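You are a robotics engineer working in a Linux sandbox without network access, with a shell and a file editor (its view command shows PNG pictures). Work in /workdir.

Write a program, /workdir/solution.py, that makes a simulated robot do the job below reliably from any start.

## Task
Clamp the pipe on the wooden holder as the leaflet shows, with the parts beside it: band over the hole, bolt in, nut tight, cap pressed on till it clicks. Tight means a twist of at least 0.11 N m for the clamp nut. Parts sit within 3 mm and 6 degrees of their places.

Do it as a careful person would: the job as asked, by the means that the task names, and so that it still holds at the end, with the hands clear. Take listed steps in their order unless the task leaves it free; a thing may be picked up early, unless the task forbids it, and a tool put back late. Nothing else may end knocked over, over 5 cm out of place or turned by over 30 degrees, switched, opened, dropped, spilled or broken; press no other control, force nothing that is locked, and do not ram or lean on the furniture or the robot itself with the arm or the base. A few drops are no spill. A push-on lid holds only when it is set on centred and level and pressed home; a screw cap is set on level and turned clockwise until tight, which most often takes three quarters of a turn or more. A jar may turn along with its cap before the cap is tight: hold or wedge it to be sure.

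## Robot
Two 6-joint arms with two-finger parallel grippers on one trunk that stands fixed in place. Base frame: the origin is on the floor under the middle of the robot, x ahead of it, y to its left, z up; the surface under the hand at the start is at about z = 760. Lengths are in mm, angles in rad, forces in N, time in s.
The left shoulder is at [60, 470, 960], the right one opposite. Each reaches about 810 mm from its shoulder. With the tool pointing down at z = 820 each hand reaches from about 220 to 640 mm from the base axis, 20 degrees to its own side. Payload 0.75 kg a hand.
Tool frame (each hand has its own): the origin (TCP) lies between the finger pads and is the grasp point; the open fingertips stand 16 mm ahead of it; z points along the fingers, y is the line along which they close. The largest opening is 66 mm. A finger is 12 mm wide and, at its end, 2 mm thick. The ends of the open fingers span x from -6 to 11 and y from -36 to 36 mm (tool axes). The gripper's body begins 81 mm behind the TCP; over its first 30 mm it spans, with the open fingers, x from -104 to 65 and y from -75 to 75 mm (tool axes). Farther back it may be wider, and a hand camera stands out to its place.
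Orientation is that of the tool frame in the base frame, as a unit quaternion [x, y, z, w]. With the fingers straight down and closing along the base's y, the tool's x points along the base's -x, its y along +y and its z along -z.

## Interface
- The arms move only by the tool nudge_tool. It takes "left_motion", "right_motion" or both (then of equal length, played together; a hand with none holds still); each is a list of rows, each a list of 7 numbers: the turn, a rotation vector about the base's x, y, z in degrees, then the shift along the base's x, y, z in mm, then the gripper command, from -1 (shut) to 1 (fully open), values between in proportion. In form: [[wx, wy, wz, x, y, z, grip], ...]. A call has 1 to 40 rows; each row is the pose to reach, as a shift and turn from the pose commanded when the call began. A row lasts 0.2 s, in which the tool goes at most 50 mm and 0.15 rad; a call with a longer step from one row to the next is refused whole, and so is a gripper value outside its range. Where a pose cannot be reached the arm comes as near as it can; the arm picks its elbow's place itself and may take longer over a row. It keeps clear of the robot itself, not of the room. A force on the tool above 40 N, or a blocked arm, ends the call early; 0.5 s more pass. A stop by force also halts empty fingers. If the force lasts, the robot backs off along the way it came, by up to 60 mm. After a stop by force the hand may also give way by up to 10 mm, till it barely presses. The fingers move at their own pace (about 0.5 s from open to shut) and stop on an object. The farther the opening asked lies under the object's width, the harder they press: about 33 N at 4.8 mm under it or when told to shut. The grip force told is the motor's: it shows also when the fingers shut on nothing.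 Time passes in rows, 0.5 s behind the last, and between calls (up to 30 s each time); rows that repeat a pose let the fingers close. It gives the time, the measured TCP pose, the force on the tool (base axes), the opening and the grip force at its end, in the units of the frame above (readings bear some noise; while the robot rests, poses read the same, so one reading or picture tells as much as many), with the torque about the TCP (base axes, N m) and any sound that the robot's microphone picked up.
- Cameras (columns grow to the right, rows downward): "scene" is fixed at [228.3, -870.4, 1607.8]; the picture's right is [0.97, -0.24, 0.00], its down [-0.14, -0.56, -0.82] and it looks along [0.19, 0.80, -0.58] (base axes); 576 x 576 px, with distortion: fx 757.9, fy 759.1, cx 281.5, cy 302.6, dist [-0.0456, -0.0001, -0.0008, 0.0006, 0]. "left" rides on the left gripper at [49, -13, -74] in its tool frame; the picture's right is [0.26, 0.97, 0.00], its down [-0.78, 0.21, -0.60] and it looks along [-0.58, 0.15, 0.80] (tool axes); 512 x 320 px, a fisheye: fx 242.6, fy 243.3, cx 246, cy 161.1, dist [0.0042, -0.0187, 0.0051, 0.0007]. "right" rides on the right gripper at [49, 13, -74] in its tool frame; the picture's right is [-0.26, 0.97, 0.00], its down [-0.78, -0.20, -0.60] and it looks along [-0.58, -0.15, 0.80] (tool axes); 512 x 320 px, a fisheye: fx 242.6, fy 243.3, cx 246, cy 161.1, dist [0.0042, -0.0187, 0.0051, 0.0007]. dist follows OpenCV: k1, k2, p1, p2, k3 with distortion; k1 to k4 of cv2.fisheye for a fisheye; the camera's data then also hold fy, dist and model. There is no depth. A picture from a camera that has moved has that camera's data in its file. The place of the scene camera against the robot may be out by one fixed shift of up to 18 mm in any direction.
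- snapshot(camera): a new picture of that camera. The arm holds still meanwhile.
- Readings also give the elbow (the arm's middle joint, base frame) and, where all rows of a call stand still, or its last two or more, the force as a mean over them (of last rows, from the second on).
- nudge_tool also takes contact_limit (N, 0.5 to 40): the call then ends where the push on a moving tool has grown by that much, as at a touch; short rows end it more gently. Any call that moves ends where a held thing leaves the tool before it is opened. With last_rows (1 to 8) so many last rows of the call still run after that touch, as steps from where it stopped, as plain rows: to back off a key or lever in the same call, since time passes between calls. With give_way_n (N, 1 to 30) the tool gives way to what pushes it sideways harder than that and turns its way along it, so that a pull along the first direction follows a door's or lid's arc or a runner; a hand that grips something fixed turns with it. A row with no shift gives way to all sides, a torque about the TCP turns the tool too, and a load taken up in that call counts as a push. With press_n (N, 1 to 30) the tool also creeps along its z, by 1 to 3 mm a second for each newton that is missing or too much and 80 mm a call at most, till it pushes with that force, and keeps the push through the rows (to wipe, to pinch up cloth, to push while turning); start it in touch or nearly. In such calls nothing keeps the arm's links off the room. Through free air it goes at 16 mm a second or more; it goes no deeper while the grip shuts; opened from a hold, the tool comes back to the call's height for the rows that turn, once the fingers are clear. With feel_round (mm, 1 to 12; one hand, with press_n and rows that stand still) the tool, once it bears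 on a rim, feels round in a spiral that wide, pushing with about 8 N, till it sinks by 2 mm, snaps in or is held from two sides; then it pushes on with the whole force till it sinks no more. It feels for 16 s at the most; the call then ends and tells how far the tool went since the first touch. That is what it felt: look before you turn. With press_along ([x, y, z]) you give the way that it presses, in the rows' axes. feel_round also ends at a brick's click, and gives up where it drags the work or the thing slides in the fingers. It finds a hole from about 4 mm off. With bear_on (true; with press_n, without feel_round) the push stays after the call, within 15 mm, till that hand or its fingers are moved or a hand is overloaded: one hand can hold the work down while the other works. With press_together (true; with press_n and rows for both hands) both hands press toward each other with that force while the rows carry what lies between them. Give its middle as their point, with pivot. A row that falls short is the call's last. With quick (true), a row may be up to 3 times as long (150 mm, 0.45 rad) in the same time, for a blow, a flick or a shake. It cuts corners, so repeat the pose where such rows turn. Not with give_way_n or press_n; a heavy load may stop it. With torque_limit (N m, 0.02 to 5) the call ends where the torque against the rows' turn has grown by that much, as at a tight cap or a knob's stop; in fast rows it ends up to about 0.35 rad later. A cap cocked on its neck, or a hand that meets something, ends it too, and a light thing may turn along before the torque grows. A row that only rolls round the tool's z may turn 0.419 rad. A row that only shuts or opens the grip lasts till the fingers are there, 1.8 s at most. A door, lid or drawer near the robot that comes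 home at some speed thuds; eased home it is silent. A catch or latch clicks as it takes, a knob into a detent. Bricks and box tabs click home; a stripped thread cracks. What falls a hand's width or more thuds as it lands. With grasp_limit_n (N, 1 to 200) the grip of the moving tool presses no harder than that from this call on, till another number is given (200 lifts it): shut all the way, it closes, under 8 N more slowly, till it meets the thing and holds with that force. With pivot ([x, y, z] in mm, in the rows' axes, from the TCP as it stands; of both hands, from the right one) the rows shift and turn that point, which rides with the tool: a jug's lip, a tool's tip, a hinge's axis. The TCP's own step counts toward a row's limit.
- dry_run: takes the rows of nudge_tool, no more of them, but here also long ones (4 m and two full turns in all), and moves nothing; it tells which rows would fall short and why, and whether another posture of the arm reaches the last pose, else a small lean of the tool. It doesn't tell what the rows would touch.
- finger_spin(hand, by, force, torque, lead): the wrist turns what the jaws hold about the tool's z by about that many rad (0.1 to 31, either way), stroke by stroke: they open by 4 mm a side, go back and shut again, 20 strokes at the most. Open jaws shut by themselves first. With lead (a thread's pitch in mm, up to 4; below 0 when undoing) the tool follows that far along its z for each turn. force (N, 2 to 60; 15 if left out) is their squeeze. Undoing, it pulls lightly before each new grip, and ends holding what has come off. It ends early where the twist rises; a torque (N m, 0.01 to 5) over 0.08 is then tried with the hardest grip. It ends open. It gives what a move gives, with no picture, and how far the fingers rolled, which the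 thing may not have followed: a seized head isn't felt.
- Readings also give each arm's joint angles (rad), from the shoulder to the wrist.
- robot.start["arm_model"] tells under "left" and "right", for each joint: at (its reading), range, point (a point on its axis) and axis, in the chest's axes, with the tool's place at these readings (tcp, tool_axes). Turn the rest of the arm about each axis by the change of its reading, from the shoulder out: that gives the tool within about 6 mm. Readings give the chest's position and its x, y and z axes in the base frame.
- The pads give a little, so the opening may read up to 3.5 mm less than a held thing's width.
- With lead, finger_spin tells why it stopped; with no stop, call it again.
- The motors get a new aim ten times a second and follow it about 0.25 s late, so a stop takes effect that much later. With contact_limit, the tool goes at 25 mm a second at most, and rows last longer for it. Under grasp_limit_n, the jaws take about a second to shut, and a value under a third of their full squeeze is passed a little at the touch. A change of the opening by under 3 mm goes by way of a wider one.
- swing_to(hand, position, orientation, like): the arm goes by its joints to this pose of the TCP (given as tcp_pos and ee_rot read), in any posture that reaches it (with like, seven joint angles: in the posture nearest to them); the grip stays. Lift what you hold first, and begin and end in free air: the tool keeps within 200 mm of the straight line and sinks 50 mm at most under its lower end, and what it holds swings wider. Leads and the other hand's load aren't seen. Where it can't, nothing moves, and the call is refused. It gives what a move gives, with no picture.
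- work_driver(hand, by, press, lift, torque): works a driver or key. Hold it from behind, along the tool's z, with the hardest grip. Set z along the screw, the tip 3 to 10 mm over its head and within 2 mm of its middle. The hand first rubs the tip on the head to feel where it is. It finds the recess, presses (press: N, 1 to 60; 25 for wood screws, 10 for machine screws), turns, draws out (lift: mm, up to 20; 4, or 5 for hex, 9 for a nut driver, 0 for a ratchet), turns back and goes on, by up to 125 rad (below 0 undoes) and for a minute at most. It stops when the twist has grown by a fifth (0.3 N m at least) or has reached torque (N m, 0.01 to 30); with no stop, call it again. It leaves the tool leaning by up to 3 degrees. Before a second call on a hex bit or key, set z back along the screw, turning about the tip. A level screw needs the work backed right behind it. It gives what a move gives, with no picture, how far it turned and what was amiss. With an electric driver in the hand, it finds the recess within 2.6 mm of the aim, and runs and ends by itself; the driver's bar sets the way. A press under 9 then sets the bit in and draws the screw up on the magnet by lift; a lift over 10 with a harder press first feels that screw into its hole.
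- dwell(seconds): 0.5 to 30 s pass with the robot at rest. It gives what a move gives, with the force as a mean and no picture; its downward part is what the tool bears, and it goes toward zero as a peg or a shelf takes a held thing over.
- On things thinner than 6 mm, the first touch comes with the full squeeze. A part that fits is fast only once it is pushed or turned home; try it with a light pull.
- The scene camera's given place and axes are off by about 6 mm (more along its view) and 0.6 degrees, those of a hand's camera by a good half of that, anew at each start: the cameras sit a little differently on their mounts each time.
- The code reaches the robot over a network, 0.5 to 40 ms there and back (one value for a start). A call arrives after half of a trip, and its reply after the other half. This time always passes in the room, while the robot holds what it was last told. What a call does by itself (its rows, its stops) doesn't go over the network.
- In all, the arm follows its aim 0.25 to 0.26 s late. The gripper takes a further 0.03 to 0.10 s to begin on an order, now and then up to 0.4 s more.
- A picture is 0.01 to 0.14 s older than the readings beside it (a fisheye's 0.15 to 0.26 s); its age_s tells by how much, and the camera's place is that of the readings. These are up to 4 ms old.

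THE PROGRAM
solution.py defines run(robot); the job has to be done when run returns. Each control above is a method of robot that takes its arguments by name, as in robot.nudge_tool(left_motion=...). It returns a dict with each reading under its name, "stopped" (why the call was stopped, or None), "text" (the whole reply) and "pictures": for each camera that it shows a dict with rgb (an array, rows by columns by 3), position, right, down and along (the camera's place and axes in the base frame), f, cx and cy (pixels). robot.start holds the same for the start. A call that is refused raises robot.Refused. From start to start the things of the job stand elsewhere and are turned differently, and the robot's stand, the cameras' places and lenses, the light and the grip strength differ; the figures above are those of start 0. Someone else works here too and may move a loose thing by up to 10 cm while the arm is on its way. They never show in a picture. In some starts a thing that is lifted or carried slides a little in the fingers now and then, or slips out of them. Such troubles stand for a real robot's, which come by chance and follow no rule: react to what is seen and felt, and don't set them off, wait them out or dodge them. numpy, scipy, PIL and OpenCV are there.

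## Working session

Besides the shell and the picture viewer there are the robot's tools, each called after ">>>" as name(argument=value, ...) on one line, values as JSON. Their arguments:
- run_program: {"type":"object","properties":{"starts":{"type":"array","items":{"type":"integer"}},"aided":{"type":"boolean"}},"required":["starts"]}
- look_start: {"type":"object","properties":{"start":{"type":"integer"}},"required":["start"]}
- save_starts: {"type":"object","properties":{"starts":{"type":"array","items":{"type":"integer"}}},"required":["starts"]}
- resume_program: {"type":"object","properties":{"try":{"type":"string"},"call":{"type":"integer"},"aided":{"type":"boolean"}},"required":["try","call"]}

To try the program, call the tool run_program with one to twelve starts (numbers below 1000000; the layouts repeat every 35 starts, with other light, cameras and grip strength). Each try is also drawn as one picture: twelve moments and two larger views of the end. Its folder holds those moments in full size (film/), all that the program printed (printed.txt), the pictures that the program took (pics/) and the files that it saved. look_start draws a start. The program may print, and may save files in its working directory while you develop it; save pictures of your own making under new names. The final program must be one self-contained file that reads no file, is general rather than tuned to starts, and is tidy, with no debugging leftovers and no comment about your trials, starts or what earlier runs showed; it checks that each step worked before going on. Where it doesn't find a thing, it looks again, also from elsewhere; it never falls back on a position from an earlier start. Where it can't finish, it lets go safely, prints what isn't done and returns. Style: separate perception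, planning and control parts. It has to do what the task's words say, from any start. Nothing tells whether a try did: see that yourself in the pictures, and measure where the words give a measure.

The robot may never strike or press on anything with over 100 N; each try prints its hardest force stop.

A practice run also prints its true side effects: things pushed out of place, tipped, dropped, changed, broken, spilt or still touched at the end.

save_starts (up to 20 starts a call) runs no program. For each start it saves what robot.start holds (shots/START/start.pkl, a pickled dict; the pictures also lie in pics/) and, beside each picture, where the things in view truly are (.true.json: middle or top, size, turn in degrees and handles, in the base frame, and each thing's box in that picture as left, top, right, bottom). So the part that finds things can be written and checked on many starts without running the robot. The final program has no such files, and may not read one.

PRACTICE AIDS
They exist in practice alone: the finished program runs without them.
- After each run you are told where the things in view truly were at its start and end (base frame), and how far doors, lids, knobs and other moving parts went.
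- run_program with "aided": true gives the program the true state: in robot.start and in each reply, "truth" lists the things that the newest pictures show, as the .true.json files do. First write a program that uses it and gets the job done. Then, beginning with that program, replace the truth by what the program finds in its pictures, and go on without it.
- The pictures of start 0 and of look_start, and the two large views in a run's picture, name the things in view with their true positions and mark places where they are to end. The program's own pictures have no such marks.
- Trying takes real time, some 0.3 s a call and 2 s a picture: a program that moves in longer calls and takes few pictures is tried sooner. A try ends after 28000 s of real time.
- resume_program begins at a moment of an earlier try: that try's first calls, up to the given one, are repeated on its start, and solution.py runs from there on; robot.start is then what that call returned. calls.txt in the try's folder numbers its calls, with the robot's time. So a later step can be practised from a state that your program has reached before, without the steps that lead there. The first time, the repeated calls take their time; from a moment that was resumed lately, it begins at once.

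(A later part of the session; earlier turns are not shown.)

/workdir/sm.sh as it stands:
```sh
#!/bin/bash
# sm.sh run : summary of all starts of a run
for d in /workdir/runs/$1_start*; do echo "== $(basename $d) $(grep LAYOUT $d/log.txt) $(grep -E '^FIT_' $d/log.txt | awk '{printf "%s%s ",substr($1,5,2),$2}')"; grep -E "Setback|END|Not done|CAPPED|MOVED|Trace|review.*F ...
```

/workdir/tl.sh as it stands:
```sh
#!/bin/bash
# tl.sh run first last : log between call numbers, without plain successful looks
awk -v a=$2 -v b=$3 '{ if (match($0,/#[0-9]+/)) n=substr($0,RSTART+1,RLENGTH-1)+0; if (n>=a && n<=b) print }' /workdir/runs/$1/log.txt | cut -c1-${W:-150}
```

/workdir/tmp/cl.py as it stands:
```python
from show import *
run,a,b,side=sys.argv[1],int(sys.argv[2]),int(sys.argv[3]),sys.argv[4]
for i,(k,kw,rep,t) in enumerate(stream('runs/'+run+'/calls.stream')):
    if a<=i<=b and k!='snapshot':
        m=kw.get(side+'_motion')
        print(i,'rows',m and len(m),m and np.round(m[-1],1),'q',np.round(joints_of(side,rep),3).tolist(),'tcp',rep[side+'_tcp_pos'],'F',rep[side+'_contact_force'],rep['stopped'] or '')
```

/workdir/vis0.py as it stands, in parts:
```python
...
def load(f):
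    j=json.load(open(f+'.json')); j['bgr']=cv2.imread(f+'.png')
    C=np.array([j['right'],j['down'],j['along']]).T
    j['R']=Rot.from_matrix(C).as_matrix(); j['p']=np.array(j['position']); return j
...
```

>>> run_program(starts=[13,16,19,23,29,17], aided=true)

```text
start 13: the program ran to its end; ended at 2930 s after 1150 calls; force stops 0; side effects: qc cap on the floor; picture: runs/025_start13/film.png
truly, at the start (base frame, mm): steel band clamp middle [538.0, -144.0, 773.0], turned -85.0 degrees; short carriage bolt middle [451.0, -115.0, 775.0], turned -51.0 degrees; clamp nut middle [337.0, 64.0, 764.0], turned -41.0 degrees; white end cap middle [380.0, -103.0, 773.0], turned 170.0 degrees; tall socket middle [340.0, 109.0, 792.0], turned -76.0 degrees; clamp leaflet middle [657.0, 109.0, 854.0], turned -96.0 degrees; spare repair clamp sprung half middle [376.0, -631.0, 990.0], turned to 16.4 degrees (shut 0.0, open 60.0); spare repair clamp middle [370.0, -632.0, 965.0], turned -80.0 degrees
truly, at the end (base frame, mm): steel band clamp middle [450.0, 61.0, 810.0], turned -90.0 degrees; short carriage bolt middle [432.0, 61.0, 813.0], turned -96.0 degrees; clamp nut middle [432.0, 61.0, 821.0], turned 28.0 degrees; tall socket middle [340.0, 109.0, 792.0], turned -76.0 degrees; clamp leaflet middle [657.0, 109.0, 854.0], turned -96.0 degrees; spare repair clamp sprung half middle [376.0, -631.0, 990.0], turned to 16.4 degrees (shut 0.0, open 60.0); spare repair clamp middle [370.0, -632.0, 965.0], turned -80.0 degrees; carriage bolt middle [339.0, -747.0, 968.0], turned 120.0 degrees; 3/8 inch hex nut middle [338.0, -744.0, 968.0], turned 120.0 degrees; steel parts dish middle [570.0, -640.0, 981.0], turned -90.0 degrees
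truly, parts that move: spare repair clamp sprung half turns from 0 (shut) to 60 (open) degrees: 16.4 at the start, 16.4 to 16.4 on the way, 16.4 at the end; blue bleed cock turns from 0 (shut) to 90 (open) degrees: 0 at the start, 0 to 0 on the way, 0 at the end; red supply valve lever turns from 0 (shut) to 90 (open) degrees: 0 at the start, 0 to 0 on the way, 0 at the end; hose connector release collar slides from 0 (shut) to 4 (open) mm: -0 at the start, -0 to -0 on the way, -0 at the end

start 16: the program ran to its end; ended at 676 s after 188 calls; force stops 0; side effects: qc band on the floor; picture: runs/025_start16/film.png
truly, at the start (base frame, mm): steel band clamp middle [534.0, -140.0, 773.0], turned -89.0 degrees; short carriage bolt middle [360.0, -34.0, 775.0], turned 21.0 degrees; clamp nut middle [371.0, 192.0, 764.0], turned -122.0 degrees; white end cap middle [410.0, -91.0, 773.0], turned 21.0 degrees; tall socket middle [445.0, 257.0, 792.0], turned -56.0 degrees; clamp leaflet middle [704.0, 105.0, 854.0], turned -105.0 degrees
truly, at the end (base frame, mm): steel band clamp middle [372.0, -71.0, 13.0], turned -119.0 degrees; short carriage bolt middle [360.0, -34.0, 775.0], turned 21.0 degrees; clamp nut middle [371.0, 192.0, 764.0], turned -122.0 degrees; white end cap middle [451.0, -60.0, 773.0], turned 11.0 degrees; spare repair clamp sprung half middle [426.0, -581.0, 990.0], turned to 16.4 degrees (shut 0.0, open 60.0); spare repair clamp middle [420.0, -582.0, 965.0], turned -80.0 degrees; tall socket middle [445.0, 257.0, 792.0], turned -56.0 degrees; steel parts dish middle [620.0, -590.0, 981.0], turned -90.0 degrees
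truly, parts that move: spare repair clamp sprung half turns from 0 (shut) to 60 (open) degrees: 16.4 at the start, 16.4 to 16.4 on the way, 16.4 at the end; blue bleed cock turns from 0 (shut) to 90 (open) degrees: 0 at the start, 0 to 0 on the way, 0 at the end; red supply valve lever turns from 0 (shut) to 90 (open) degrees: 0 at the start, 0 to 0 on the way, 0 at the end

start 19: the program ran to its end; ended at 1268 s after 759 calls; force stops 0; side effects: none; picture: runs/025_start19/film.png
truly, at the start (base frame, mm): steel band clamp middle [521.0, -134.0, 773.0], turned -117.0 degrees; short carriage bolt middle [325.0, -129.0, 775.0], turned -105.0 degrees; clamp nut middle [416.0, -112.0, 764.0], turned -139.0 degrees; white end cap middle [316.0, -70.0, 773.0], turned -15.0 degrees; tall socket middle [331.0, 5.0, 792.0], turned -80.0 degrees; clamp leaflet middle [636.0, 112.0, 854.0], turned -78.0 degrees; spare repair clamp sprung half middle [376.0, -681.0, 990.0], turned to 16.4 degrees (shut 0.0, open 60.0); spare repair clamp middle [370.0, -682.0, 965.0], turned -80.0 degrees
truly, at the end (base frame, mm): steel band clamp middle [450.0, 10.0, 810.0], turned -90.0 degrees; short carriage bolt middle [432.0, 10.0, 813.0], turned -97.0 degrees; clamp nut middle [432.0, 10.0, 821.0], turned -129.0 degrees; white end cap middle [466.0, -64.0, 810.0], turned 180.0 degrees; spare repair clamp sprung half middle [376.0, -681.0, 990.0], turned to 16.4 degrees (shut 0.0, open 60.0); spare repair clamp middle [370.0, -682.0, 965.0], turned -80.0 degrees; tall socket middle [331.0, 5.0, 792.0], turned -80.0 degrees
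truly, parts that move: spare repair clamp sprung half turns from 0 (shut) to 60 (open) degrees: 16.4 at the start, 16.4 to 16.4 on the way, 16.4 at the end; blue bleed cock turns from 0 (shut) to 90 (open) degrees: 0 at the start, 0 to 0 on the way, 0 at the end; red supply valve lever turns from 0 (shut) to 90 (open) degrees: 0 at the start, 0 to 0 on the way, 0 at the end; hose connector release collar slides from 0 (shut) to 4 (open) mm: -0 at the start, -0 to -0 on the way, -0 at the end

start 23: the program ran to its end; ended at 3329 s after 1150 calls; force stops 0; side effects: none; picture: runs/025_start23/film.png
truly, at the start (base frame, mm): steel band clamp middle [456.0, -101.0, 773.0], turned -87.0 degrees; short carriage bolt middle [367.0, -28.0, 775.0], turned -142.0 degrees; clamp nut middle [352.0, 138.0, 764.0], turned 145.0 degrees; white end cap middle [573.0, -155.0, 773.0], turned -39.0 degrees; tall socket middle [436.0, 15.0, 792.0], turned -61.0 degrees; clamp leaflet middle [653.0, 187.0, 854.0], turned -73.0 degrees
truly, at the end (base frame, mm): steel band clamp middle [500.0, 58.0, 808.0], turned -90.0 degrees; short carriage bolt middle [168.0, 147.0, 53.0], turned 23.0 degrees; clamp nut middle [352.0, 138.0, 764.0], turned 145.0 degrees; white end cap middle [573.0, -155.0, 773.0], turned -39.0 degrees; tall socket middle [436.0, 15.0, 792.0], turned -61.0 degrees; clamp leaflet middle [653.0, 187.0, 854.0], turned -73.0 degrees; spare repair clamp sprung half middle [426.0, -631.0, 990.0], turned to 16.4 degrees (shut 0.0, open 60.0); spare repair clamp middle [420.0, -632.0, 965.0], turned -80.0 degrees; carriage bolt middle [389.0, -747.0, 968.0], turned 120.0 degrees
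truly, parts that move: spare repair clamp sprung half turns from 0 (shut) to 60 (open) degrees: 16.4 at the start, 16.4 to 16.4 on the way, 16.4 at the end; blue bleed cock turns from 0 (shut) to 90 (open) degrees: 0 at the start, 0 to 0 on the way, 0 at the end; hose connector release collar slides from 0 (shut) to 4 (open) mm: -0 at the start, -0 to -0 on the way, -0 at the end

start 29: the program ran to its end; ended at 919 s after 447 calls; force stops 0; side effects: none; picture: runs/025_start29/film.png
truly, at the start (base frame, mm): steel band clamp middle [534.0, -105.0, 773.0], turned -90.0 degrees; short carriage bolt middle [376.0, -44.0, 775.0], turned -30.0 degrees; clamp nut middle [422.0, 178.0, 764.0], turned 66.0 degrees; white end cap middle [421.0, -107.0, 773.0], turned -40.0 degrees; tall socket middle [423.0, 53.0, 792.0], turned -119.0 degrees
truly, at the end (base frame, mm): steel band clamp middle [500.0, 110.0, 810.0], turned -90.0 degrees; short carriage bolt middle [482.0, 110.0, 813.0], turned -6.0 degrees; clamp nut middle [482.0, 110.0, 821.0], turned 52.0 degrees; white end cap middle [516.0, 36.0, 810.0], turned 0.0 degrees; spare repair clamp sprung half middle [426.0, -581.0, 990.0], turned to 16.4 degrees (shut 0.0, open 60.0); spare repair clamp middle [420.0, -582.0, 965.0], turned -80.0 degrees; tall socket middle [423.0, 53.0, 792.0], turned -119.0 degrees; steel parts dish middle [620.0, -590.0, 981.0], turned -90.0 degrees
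truly, parts that move: spare repair clamp sprung half turns from 0 (shut) to 60 (open) degrees: 16.4 at the start, 16.4 to 16.4 on the way, 16.4 at the end

start 17: the program ran to its end; ended at 868 s after 464 calls; force stops 0; side effects: none; picture: runs/025_start17/film.png
truly, at the start (base frame, mm): steel band clamp middle [585.0, -127.0, 773.0], turned -113.0 degrees; short carriage bolt middle [444.0, 85.0, 775.0], turned 140.0 degrees; clamp nut middle [400.0, 117.0, 764.0], turned 134.0 degrees; white end cap middle [462.0, -104.0, 773.0], turned 12.0 degrees; tall socket middle [394.0, 59.0, 792.0], turned -78.0 degrees; clamp leaflet middle [634.0, 127.0, 854.0], turned -90.0 degrees
truly, at the end (base frame, mm): steel band clamp middle [500.0, 60.0, 810.0], turned -90.0 degrees; short carriage bolt middle [482.0, 60.0, 813.0], turned -97.0 degrees; clamp nut middle [482.0, 60.0, 821.0], turned -84.0 degrees; white end cap middle [516.0, -14.0, 810.0], turned 0.0 degrees; spare repair clamp sprung half middle [426.0, -631.0, 990.0], turned to 16.4 degrees (shut 0.0, open 60.0); spare repair clamp middle [420.0, -632.0, 965.0], turned -80.0 degrees; tall socket middle [394.0, 59.0, 792.0], turned -78.0 degrees; carriage bolt middle [390.0, -747.0, 968.0], turned 120.0 degrees
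truly, parts that move: spare repair clamp sprung half turns from 0 (shut) to 60 (open) degrees: 16.4 at the start, 16.4 to 16.4 on the way, 16.4 at the end; blue bleed cock turns from 0 (shut) to 90 (open) degrees: 0 at the start, 0 to 0 on the way, 0 at the end
```

```bash
cd /workdir; ./sm.sh 025 | cut -c1-120 | uniq | head -70; for s in 13 16 19 23; do grep -A3 "^DROP" runs/025_start$s/log.txt | cut -c1-120; done
```

```text
== 025_start13 LAYOUT 13 [467.29999999999995, 59.7] BA#30 BO#70 BO#107 NU#266 CA#417 CA#445 CA#653 CA#862 CA#872 CA#1113
Setback: the bolt slipped out of the fingers.
  #107 review {'band': np.True_, 'bolt': np.False_}
Setback: the cap slipped out of the fingers.
  #445 review {'band': np.True_, 'bolt': np.True_, 'nut': np.False_, 'cap': np.False_}
Setback: the cap was not found.
  #653 review {'band': np.True_, 'bolt': np.False_, 'nut': np.False_}
Setback: the cap was not found.
  #862 review {'band': np.True_, 'bolt': np.True_, 'nut': np.False_}
Setback: no arm can bring the cap to its place.
  #872 review {'band': np.True_, 'bolt': np.False_, 'nut': np.False_}
Setback: the cap was not found.
CAPPED
END calls 1150 wall 3715 cpu 262 mem 210 {'nudge_tool': (716, 2875), 'snapshot': (434, 567)}
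== 025_start16 LAYOUT 16 [517.3, 109.7] BA#60 BA#87 BA#146 BA#149 BA#152 BA#155 BA#158 BA#161 BA#164 BA#167 BA#170 BA#17
Setback: the band slipped out of the fingers.
  #87 review {'band': np.False_}
Setback: no arm can bring the band to its place.
Not done: band, bolt, nut, cap.
END calls 188 wall 780 cpu 77 mem 220 {'nudge_tool': (120, 587), 'snapshot': (68, 100)}
== 025_start17 LAYOUT 17 [517.3, 59.7] BA#30 BO#107 NU#187 CA#418 
  MOVED nut [400.0, 117.0, 764.0] -> [397.0, 170.0, 764.0] 126.0 1 at #188
  MOVED nut [397.0, 170.0, 764.0] -> [396.0, 192.0, 764.0] 126.0 0 at #190
END calls 464 wall 1306 cpu 113 mem 190 {'nudge_tool': (320, 1006), 'snapshot': (144, 179)}
== 025_start19 LAYOUT 19 [467.29999999999995, 9.700000000000003] BA#31 BO#70 NU#150 NU#178 CA#608 CA#648 
  MOVED cap [316.0, -70.0, 773.0] -> [366.0, -105.0, 773.0] -22.0 0 at #82
Setback: the nut slipped out of the fingers.
  #178 review {'band': np.True_, 'bolt': np.True_, 'nut': np.False_}
Setback: the cap slipped out of the fingers.
  #648 review {'band': np.True_, 'bolt': np.True_, 'nut': np.True_, 'cap': np.False_}
END calls 759 wall 1860 cpu 154 mem 198 {'nudge_tool': (529, 1418), 'snapshot': (230, 281)}
== 025_start23 LAYOUT 23 [517.3, 59.7] BA#54 BO#102 BO#136 BO#502 BO#613 BO#1073 
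Setback: the bolt slipped out of the fingers.
  #136 review {'band': np.True_, 'bolt': np.False_}
Setback: the bolt was not found.
  #613 review {'band': np.True_, 'bolt': np.False_}
Setback: the bolt was not found.
CAPPED
END calls 1150 wall 4686 cpu 290 mem 265 {'nudge_tool': (682, 3761), 'snapshot': (468, 627)}
== 025_start29 LAYOUT 29 [517.3, 109.7] BA#54 BO#124 NU#248 CA#402 
  MOVED bolt [376.0, -44.0, 775.0] -> [357.0, -92.0, 775.0] -36.0 0 at #126
END calls 447 wall 1307 cpu 99 mem 209 {'nudge_tool': (300, 1008), 'snapshot': (147, 186)}
DROP bolt [-42, -72, 55] #96
Setback: the bolt slipped out of the fingers.
FREE_HANDS  #99 t310
TAKE_STOCK bolt #101 t320
--
DROP cap 0.5 #434
  #436 nudge_tool: heard: thud
Setback: the cap slipped out of the fingers.
FREE_HANDS  #437 t1229
DROP band 0.6 #76
  #78 nudge_tool: heard: thud
Setback: the band slipped out of the fingers.
FREE_HANDS  #79 t327
DROP nut 0.5 #166
Setback: the nut slipped out of the fingers.
FREE_HANDS  #169 t525
TAKE_STOCK nut #171 t530
--
DROP cap 0.6 #636
Setback: the cap slipped out of the fingers.
FREE_HANDS  #639 t1541
TAKE_STOCK cap #641 t1550
DROP bolt 0.5 #124
  #126 nudge_tool: heard: thud
Setback: the bolt slipped out of the fingers.
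FREE_HANDS  #127 t415
```

```bash
cd /workdir && ./py tmp/cl.py 025_start13 432 437 right; ./py tmp/cl.py 025_start13 432 437 left | head -2; echo; ./py tmp/cl.py 025_start16 74 79 right;  grep -E "plan|PICK|PUT" runs/025_start16/log.txt | head -5; echo; ./py tmp/cl.py 025_start23 122 127 left; grep -E "plan|PICK|PUT" runs/025_start23/log.txt | head -8; echo;  ./py tmp/cl.py 025_start19 635 639 right;  ./py tmp/cl.py 025_start19 165 169 right; grep -A30 "^DROP" runs/025_start19/log.txt | grep " find "; grep -A30 "^DROP bolt" runs/025_start13/log.txt | grep " find "
```

```text
432 rows 3 [ 0.5 -0.   0.2  2.4 -2.4 -0.1 -1. ] q [0.639, 0.927, 1.166, 0.513, 1.421, 0.826] tcp [384.2, -108.3, 778.5] F [6.8, 5.5, -0.6] 
433 rows 6 [ 0.6 -1.1  0.1  2.1  1.2 43.1 -1. ] q [0.639, 0.853, 1.173, 0.508, 1.473, 0.855] tcp [384.2, -108.5, 815.4] F [2.3, 1.4, -4.8] 
435 rows 13 [ 34.  -28.   42.8  33.2  26.9  34.4  -1. ] q [0.625, 0.77, 1.196, 0.607, 1.286, -0.188] tcp [417.6, -77.6, 851.0] F [6.8, 6.1, -2.6] 
436 rows 4 [ 7.3 -9.9 11.  11.2  6.7  1.4  0.3] q [0.616, 0.768, 1.206, 0.637, 1.222, -0.489] tcp [428.9, -71.5, 851.2] F [8.1, 6.4, -2.7] 
437 rows 3 [-0.4  0.4  0.7 -2.4  1.4 -4.3 -1. ] q [0.616, 0.768, 1.208, 0.635, 1.227, -0.492] tcp [427.7, -72.6, 851.0] F [-6.3, -4.6, -0.7] 
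432 rows None None q [-0.501, -0.309, 1.967, -0.026, 1.506, -0.457] tcp [285.2, 341.1, 1038.2] F [2.4, -1.4, 0.3] 
433 rows None None q [-0.501, -0.309, 1.969, -0.026, 1.506, -0.457] tcp [285.2, 341.2, 1038.2] F [2.4, -1.2, 0.2] 

74 rows 3 [ 0.  -0.3  0.5  0.1  0.4  0.5 -1. ] q [0.44, 0.89, 1.14, 0.422, 0.972, -1.356] tcp [550.3, -164.1, 784.9] F [0.4, 0.2, 0.3] 
75 rows 6 [ 0.4 -1.2 -0.1  2.8  1.  46.  -1. ] q [0.442, 0.84, 1.121, 0.398, 1.044, -1.323] tcp [549.7, -164.9, 816.8] F [0.2, 0.4, -6.0] 
77 rows 19 [  -8.8    3.4  -37.3 -118.6  150.1   32.9   -1. ] q [0.892, 0.798, 0.991, -0.049, 1.133, -0.04] tcp [439.3, -14.1, 867.2] F [-4.4, -7.9, -0.8] 
78 rows 4 [  0.9  -1.9  -7.  -26.   25.8   2.1   0.3] q [0.974, 0.799, 0.979, -0.127, 1.124, 0.192] tcp [415.0, 11.8, 872.1] F [-7.0, -11.6, -1.0] 
79 rows 3 [ 0.6 -0.5  0.2  3.4 -0.2  8.2 -1. ] q [0.976, 0.799, 0.972, -0.127, 1.126, 0.188] tcp [415.6, 13.1, 874.2] F [-4.6, -7.3, -1.5] 
  #62 plan band ('right', 13, '(-150 -31 16)')
PICK right band #62 t291
PUT_DOWN right #76 t317
  #145 plan band None
  #148 plan band None

122 rows 3 [-0.3 -0.1 -0.4  0.2 -1.9  1.7 -1. ] q [-1.031, 0.829, 1.182, 0.033, 0.878, -0.047] tcp [363.9, -27.8, 798.1] F [1.8, -3.7, 0.1] 
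123 rows 6 [-1.2 -0.6 -0.1  1.3 -2.6 46.4 -1. ] q [-1.031, 0.777, 1.157, 0.033, 0.953, -0.047] tcp [363.9, -28.3, 832.4] F [-0.1, -0.1, -4.2] 
125 rows 7 [ 0.1  1.8 24.8 52.8 52.3 61.3 -1. ] q [-0.934, 0.693, 1.091, 0.103, 1.136, -0.394] tcp [416.9, 18.9, 894.9] F [2.0, -1.4, -3.9] 
126 rows 4 [-0.3  0.3 14.8 27.7 32.4 10.  -0.4] q [-0.878, 0.674, 1.082, 0.152, 1.178, -0.6] tcp [445.7, 49.3, 908.8] F [7.3, -9.8, -0.5] 
127 rows 3 [ 0.3  0.1 -0.8 -1.6 -2.  -7.5 -1. ] q [-0.878, 0.672, 1.082, 0.154, 1.176, -0.602] tcp [446.5, 49.4, 909.4] F [1.9, -2.3, 0.3] 
  #56 plan band ('right', 22, False)
PICK right band #56 t240
  #110 plan bolt ('left', 2, False)
PICK left bolt #110 t382

635 rows 6 [ 1.  -0.9 -0.4  2.5  3.1 43.8 -1. ] q [0.719, 0.808, 1.225, 0.386, 1.414, 0.86] tcp [367.1, -102.7, 813.3] F [0.4, 0.2, -4.8] 
637 rows 19 [ 42.8 -24.   47.7  41.7   2.7  32.4  -1. ] q [0.585, 0.7, 1.367, 0.693, 1.199, -0.483] tcp [410.7, -95.8, 848.2] F [7.5, 4.2, -2.9] 
638 rows 4 [ 6.2 -7.4  6.4 10.7 -1.7  1.3  0.3] q [0.562, 0.689, 1.398, 0.75, 1.143, -0.73] tcp [420.8, -96.9, 849.3] F [9.3, 6.6, -2.9] 
639 rows 3 [-0.4  0.5  0.6 -2.   1.9 -5.5 -1. ] q [0.562, 0.689, 1.398, 0.75, 1.143, -0.74] tcp [420.5, -97.2, 849.2] F [2.3, 1.8, -1.4] 
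165 rows 6 [ 0.5 -0.9 -0.3  2.4  1.1 44.4 -1. ] q [0.794, 0.625, 1.489, 0.023, 0.89, -0.525] tcp [413.9, -105.4, 816.0] F [0.4, -1.0, -4.2] 
167 rows 12 [  0.2   0.8 -14.4  14.3  69.4  54.6  -1. ] q [0.871, 0.756, 1.018, -0.031, 1.215, -0.169] tcp [433.9, -34.7, 880.4] F [-8.6, -10.0, -1.0] 
168 rows 4 [ 0.5 -0.1 -4.7  0.4 17.7  9.1 -0.2] q [0.897, 0.822, 0.866, -0.052, 1.304, -0.058] tcp [434.9, -16.5, 889.1] F [-9.8, -11.1, -0.5] 
169 rows 3 [ 0.3 -0.3  0.1  1.5 -1.7  6.  -1. ] q [0.897, 0.824, 0.86, -0.051, 1.309, -0.058] tcp [434.9, -16.5, 889.3] F [-1.3, -1.7, -0.7] 
  #190 find nut 0.35 ('(112 56 8)', 'T', '(-31 -52 22)') n5
  #197 find nut 0.36 ('(112 51 7)', 'T', '(-31 -52 22)') n8
  #211 find nut 0.70 ('(-30 -51 18)', 'T', '(-31 -52 22)') n7
  #658 find cap 0.31 ('(110 48 17)', 'T', '(-53 -52 31)') n5
  #666 find cap 0.31 ('(-5 -122 17)', 'T', '(-53 -52 31)') n8
  #681 find cap 0.71 ('(-52 -53 45)', 'T', '(-53 -52 31)') n7
  #126 find bolt 0.52 ('(-115 -77 11)', 'T', '(-101 -76 8)') n7
```

View /workdir/runs/025_start23/film.png

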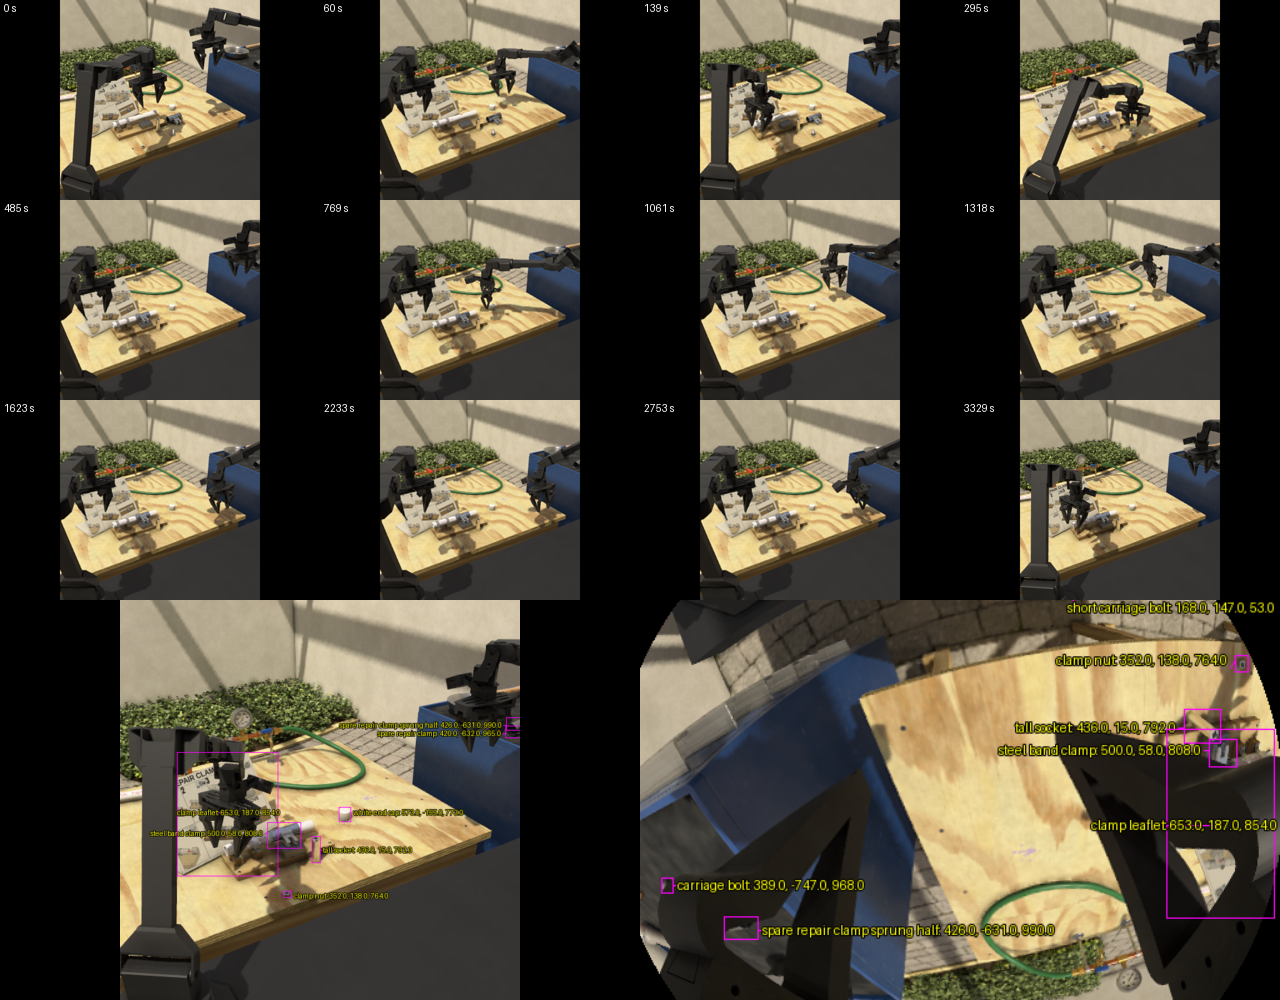

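```bash
cd /workdir && grep -h "MOVED" runs/02[0-5]_start*/log.txt /dev/null -H | sed 's/runs\///; s/\/log.txt: *MOVED//' | cut -c1-120; python3 - <<'EOF'
import glob,pickle,numpy as np,json
def stream(f):
    with open(f,'rb') as h:
        while True:
            try: yield pickle.load(h)
            except Exception: return
EOF
```

```text
020_start18 bolt [349.0, -6.0, 775.0] -> [347.0, 75.0, 775.0] 120.0 0 at #122
021_start11 nut [429.0, 122.0, 764.0] -> [400.0, 192.0, 764.0] 91.0 0 at #204
021_start11 cap [340.0, 60.0, 777.0] -> [329.0, 60.0, 777.0] 0.0 90 at #490
021_start14 nut [390.0, 134.0, 764.0] -> [418.0, 179.0, 764.0] 97.0 0 at #148
021_start14 nut [418.0, 180.0, 764.0] -> [436.0, 209.0, 764.0] 94.0 0 at #150
021_start18 bolt [349.0, -6.0, 775.0] -> [315.0, 59.0, 775.0] 122.0 0 at #96
021_start2 bolt [435.0, -69.0, 775.0] -> [357.0, -119.0, 775.0] 59.0 0 at #73
021_start25 cap [430.0, -40.0, 773.0] -> [456.0, -90.0, 773.0] 106.0 0 at #60
022_start34 cap [338.0, 32.0, 777.0] -> [337.0, 45.0, 777.0] -87.0 90 at #339
023_start11 nut [429.0, 122.0, 764.0] -> [386.0, 201.0, 764.0] 92.0 0 at #154
023_start6 nut [393.0, 32.0, 764.0] -> [361.0, 78.0, 764.0] -138.0 0 at #176
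024_start1 nut [425.0, 73.0, 764.0] -> [426.0, 152.0, 764.0] -30.0 0 at #213
024_start12 bolt [335.0, -57.0, 775.0] -> [356.0, -42.0, 768.0] 133.0 103 at #146
024_start2 cap [369.0, -178.0, 773.0] -> [374.0, -127.0, 773.0] -116.0 0 at #862
025_start17 nut [400.0, 117.0, 764.0] -> [397.0, 170.0, 764.0] 126.0 1 at #188
025_start17 nut [397.0, 170.0, 764.0] -> [396.0, 192.0, 764.0] 126.0 0 at #190
025_start19 cap [316.0, -70.0, 773.0] -> [366.0, -105.0, 773.0] -22.0 0 at #82
025_start29 bolt [376.0, -44.0, 775.0] -> [357.0, -92.0, 775.0] -36.0 0 at #126
```

```bash
cd /workdir && W=130 ./tl.sh 025_start16 87 149 | grep -v holder; grep -E " find |INSPECT|cap (ok|NO)" runs/025_start13/log.txt | tail -42 | cut -c1-100
```

```text
  #87 l band NO 0.10 n163 d0.0/0 (0.0 -38.7 49.3) r-35.0 y-0 E(132.2 142.0 787.1) T t169 y-29
  #87 review {'band': np.False_}
FIT_BAND  #87 t356
SEARCH  #87 t356
  #103 find band 0.42 ('(95 -101 16)', 'T', '(-145 -181 -747)') n6
  #111 find band 0.62 ('(25 -8 16)', 'T', '(-145 -181 -747)') n9
INSPECT band #111 t445
  #114 l band NO 0.14 n17 d0.0/0 (25.0 -7.9 15.9) r-11.0 y-2 E(154.6 173.3 759.8) T t169 y-29
SEARCH  #114 t463
  #124 find band 0.53 ('(97 -95 16)', 'T', '(-145 -181 -747)') n5
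INSPECT band #124 t493
  #126 l band NO 0.17 n69 d0.0/0 (97.0 -95.3 15.9) r10.7 y168 E(257.7 82.3 759.8) T t169 y-29
SEARCH  #126 t501
  #143 find band 0.71 ('(162 -147 16)', 'T', '(-145 -181 -747)') n6
INSPECT band #143 t578
  #145 r band ok 0.52 n48 d0.8/0 (161.6 -145.9 16.0) r2.8 y-105 E(311.0 50.0 759.9) T t169 y-29
  #145 plan band None
Setback: no arm can bring the band to its place.
FREE_HANDS  #145 t585
TAKE_STOCK band #146 t592
  #146 review {}
FIT_BAND  #146 t592
INSPECT band #146 t592
  #148 r band ok 0.53 n46 d0.9/0 (161.9 -146.2 16.0) r2.8 y-105 E(311.3 49.7 759.9) T t169 y-29
  #148 plan band None
Setback: no arm can bring the band to its place.
FREE_HANDS  #148 t598
TAKE_STOCK band #149 t604
  #149 review {}
FIT_BAND  #149 t604
INSPECT band #149 t604
  #841 find cap 0.35 ('(-114 37 17)', 'T', '(-593 -321 -743)') n9
  #855 find cap 0.57 ('(10 -66 34)', 'T', '(-593 -321 -743)') n7
INSPECT cap #862 t2639
  #865 r cap ok 0.35 n55 d18.2/0 (12.9 -49.5 34.4) t90 y-89 E(606.4 257.7 777.5) T t90 y-170
INSPECT cap #872 t2680
  #874 l cap ok 0.44 n24 d3.2/0 (11.3 -48.8 34.4) t90 y-89 E(604.9 258.4 777.4) T t90 y-170
  #879 r cap NO 0.10 n39 d0.0/0 (11.3 -48.8 34.4) t90 y91 E(604.9 258.4 777.4) T t90 y-170
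INSPECT cap #880 t2704
  #884 l cap ok 0.35 n29 d5.5/1 (10.0 -47.6 34.4) t90 y91 E(603.5 259.6 777.4) T t90 y-170
  #888 r cap NO 0.05 n35 d0.0/0 (10.0 -47.6 34.4) t90 y-89 E(603.5 259.6 777.4) T t90 y-170
INSPECT cap #889 t2741
  #892 l cap ok 0.37 n24 d3.4/0 (9.2 -47.2 34.4) t90 y-89 E(602.8 260.0 777.4) T t90 y-170
  #896 r cap NO 0.14 n32 d0.0/0 (9.2 -47.2 34.4) t90 y-89 E(602.8 260.0 777.4) T t90 y-170
INSPECT cap #897 t2773
  #900 l cap ok 0.30 n31 d2.7/0 (9.2 -46.6 34.3) t90 y-89 E(602.7 260.6 777.3) T t90 y-170
  #920 find cap 0.39 ('(-92 38 17)', 'T', '(-593 -321 -743)') n7
  #924 find cap 0.39 ('(132 88 17)', 'T', '(-593 -321 -743)') n9
  #936 find cap 0.59 ('(9 -67 35)', 'T', '(-593 -321 -743)') n6
INSPECT cap #936 t2899
  #939 r cap ok 0.27 n55 d17.7/9 (10.0 -50.5 34.5) t90 y-85 E(604.5 256.7 777.5) T t90 y-170
  #957 find cap 0.30 ('(-112 41 17)', 'T', '(-593 -321 -743)') n7
  #964 find cap 0.40 ('(116 -96 18)', 'T', '(-593 -321 -743)') n10
  #980 find cap 0.57 ('(9 -67 34)', 'T', '(-593 -321 -743)') n8
INSPECT cap #980 t3075
  #983 r cap ok 0.33 n55 d18.0/4 (10.7 -50.4 34.4) t90 y-89 E(604.1 256.8 777.3) T t90 y-170
  #1001 find cap 0.30 ('(-93 44 17)', 'T', '(-593 -321 -743)') n7
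  #1010 find cap 0.33 ('(131 93 17)', 'T', '(-593 -321 -743)') n11
  #1024 find cap 0.54 ('(8 -90 35)', 'T', '(-593 -321 -743)') n7
INSPECT cap #1024 t3272
  #1027 r cap ok 0.31 n76 d18.8/1 (11.8 -72.7 34.5) t90 y93 E(604.6 261.5 777.6) T t90 y-170
  #1042 find cap 0.36 ('(-114 36 17)', 'T', '(-593 -321 -743)') n6
  #1048 find cap 0.28 ('(-110 44 17)', 'T', '(-593 -321 -743)') n9
  #1062 find cap 0.61 ('(8 -67 34)', 'T', '(-593 -321 -743)') n7
INSPECT cap #1062 t3419
  #1065 r cap ok 0.30 n52 d17.4/2 (10.7 -50.7 34.4) t90 y-86 E(605.0 256.5 777.4) T t90 y-170
  #1083 find cap 0.31 ('(-111 39 17)', 'T', '(-593 -321 -743)') n7
  #1090 find cap 0.26 ('(22 5 17)', 'T', '(-593 -321 -743)') n10
  #1106 find cap 0.58 ('(6 -91 34)', 'T', '(-593 -321 -743)') n8
INSPECT cap #1113 t3614
  #1116 r cap ok 0.31 n77 d20.2/5 (11.8 -72.9 34.4) t90 y92 E(604.6 261.3 777.5) T t90 y-170
  #1131 find cap 0.34 ('(-114 36 17)', 'T', '(-593 -321 -743)') n6
  #1137 find cap 0.31 ('(-114 38 17)', 'T', '(-593 -321 -743)') n9
```

```bash
cd /workdir && ls && wc -l src/*.py && cat drops.json
```

```text
__pycache__
build.py
dev.py
drops.json
holder_true.json
hooks.py
leaflet_true.json
lib0.py
lint.py
mont.py
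pics
py
runs
shots
show.py
sm.sh
solution.py
src
start0
tl.sh
tmp
vis0.py
x1.py
x2.py
x3.py
x4.py
x5.py
x6.py
x7.py
x8.py
    95 src/a_geometry.py
   394 src/b_fit.py
   172 src/c_models.py
    66 src/d_kinematics.py
   114 src/e_belief.py
   217 src/f_eyes.py
   144 src/g_search.py
   155 src/h_plan.py
   214 src/i_grasp.py
   248 src/k_control.py
   130 src/m_handling.py
   161 src/m_scout.py
   148 src/m_spanner.py
   466 src/n_job.py
  2724 total
{"13": {"bolt": [-42, -72, 55], "cap": 0.5}, "16": {"nut": [-42, 60, 70], "band": 0.6}, "19": {"nut": 0.5, "cap": 0.6}, "23": {"bolt": 0.5, "nut": 0.9}}
```

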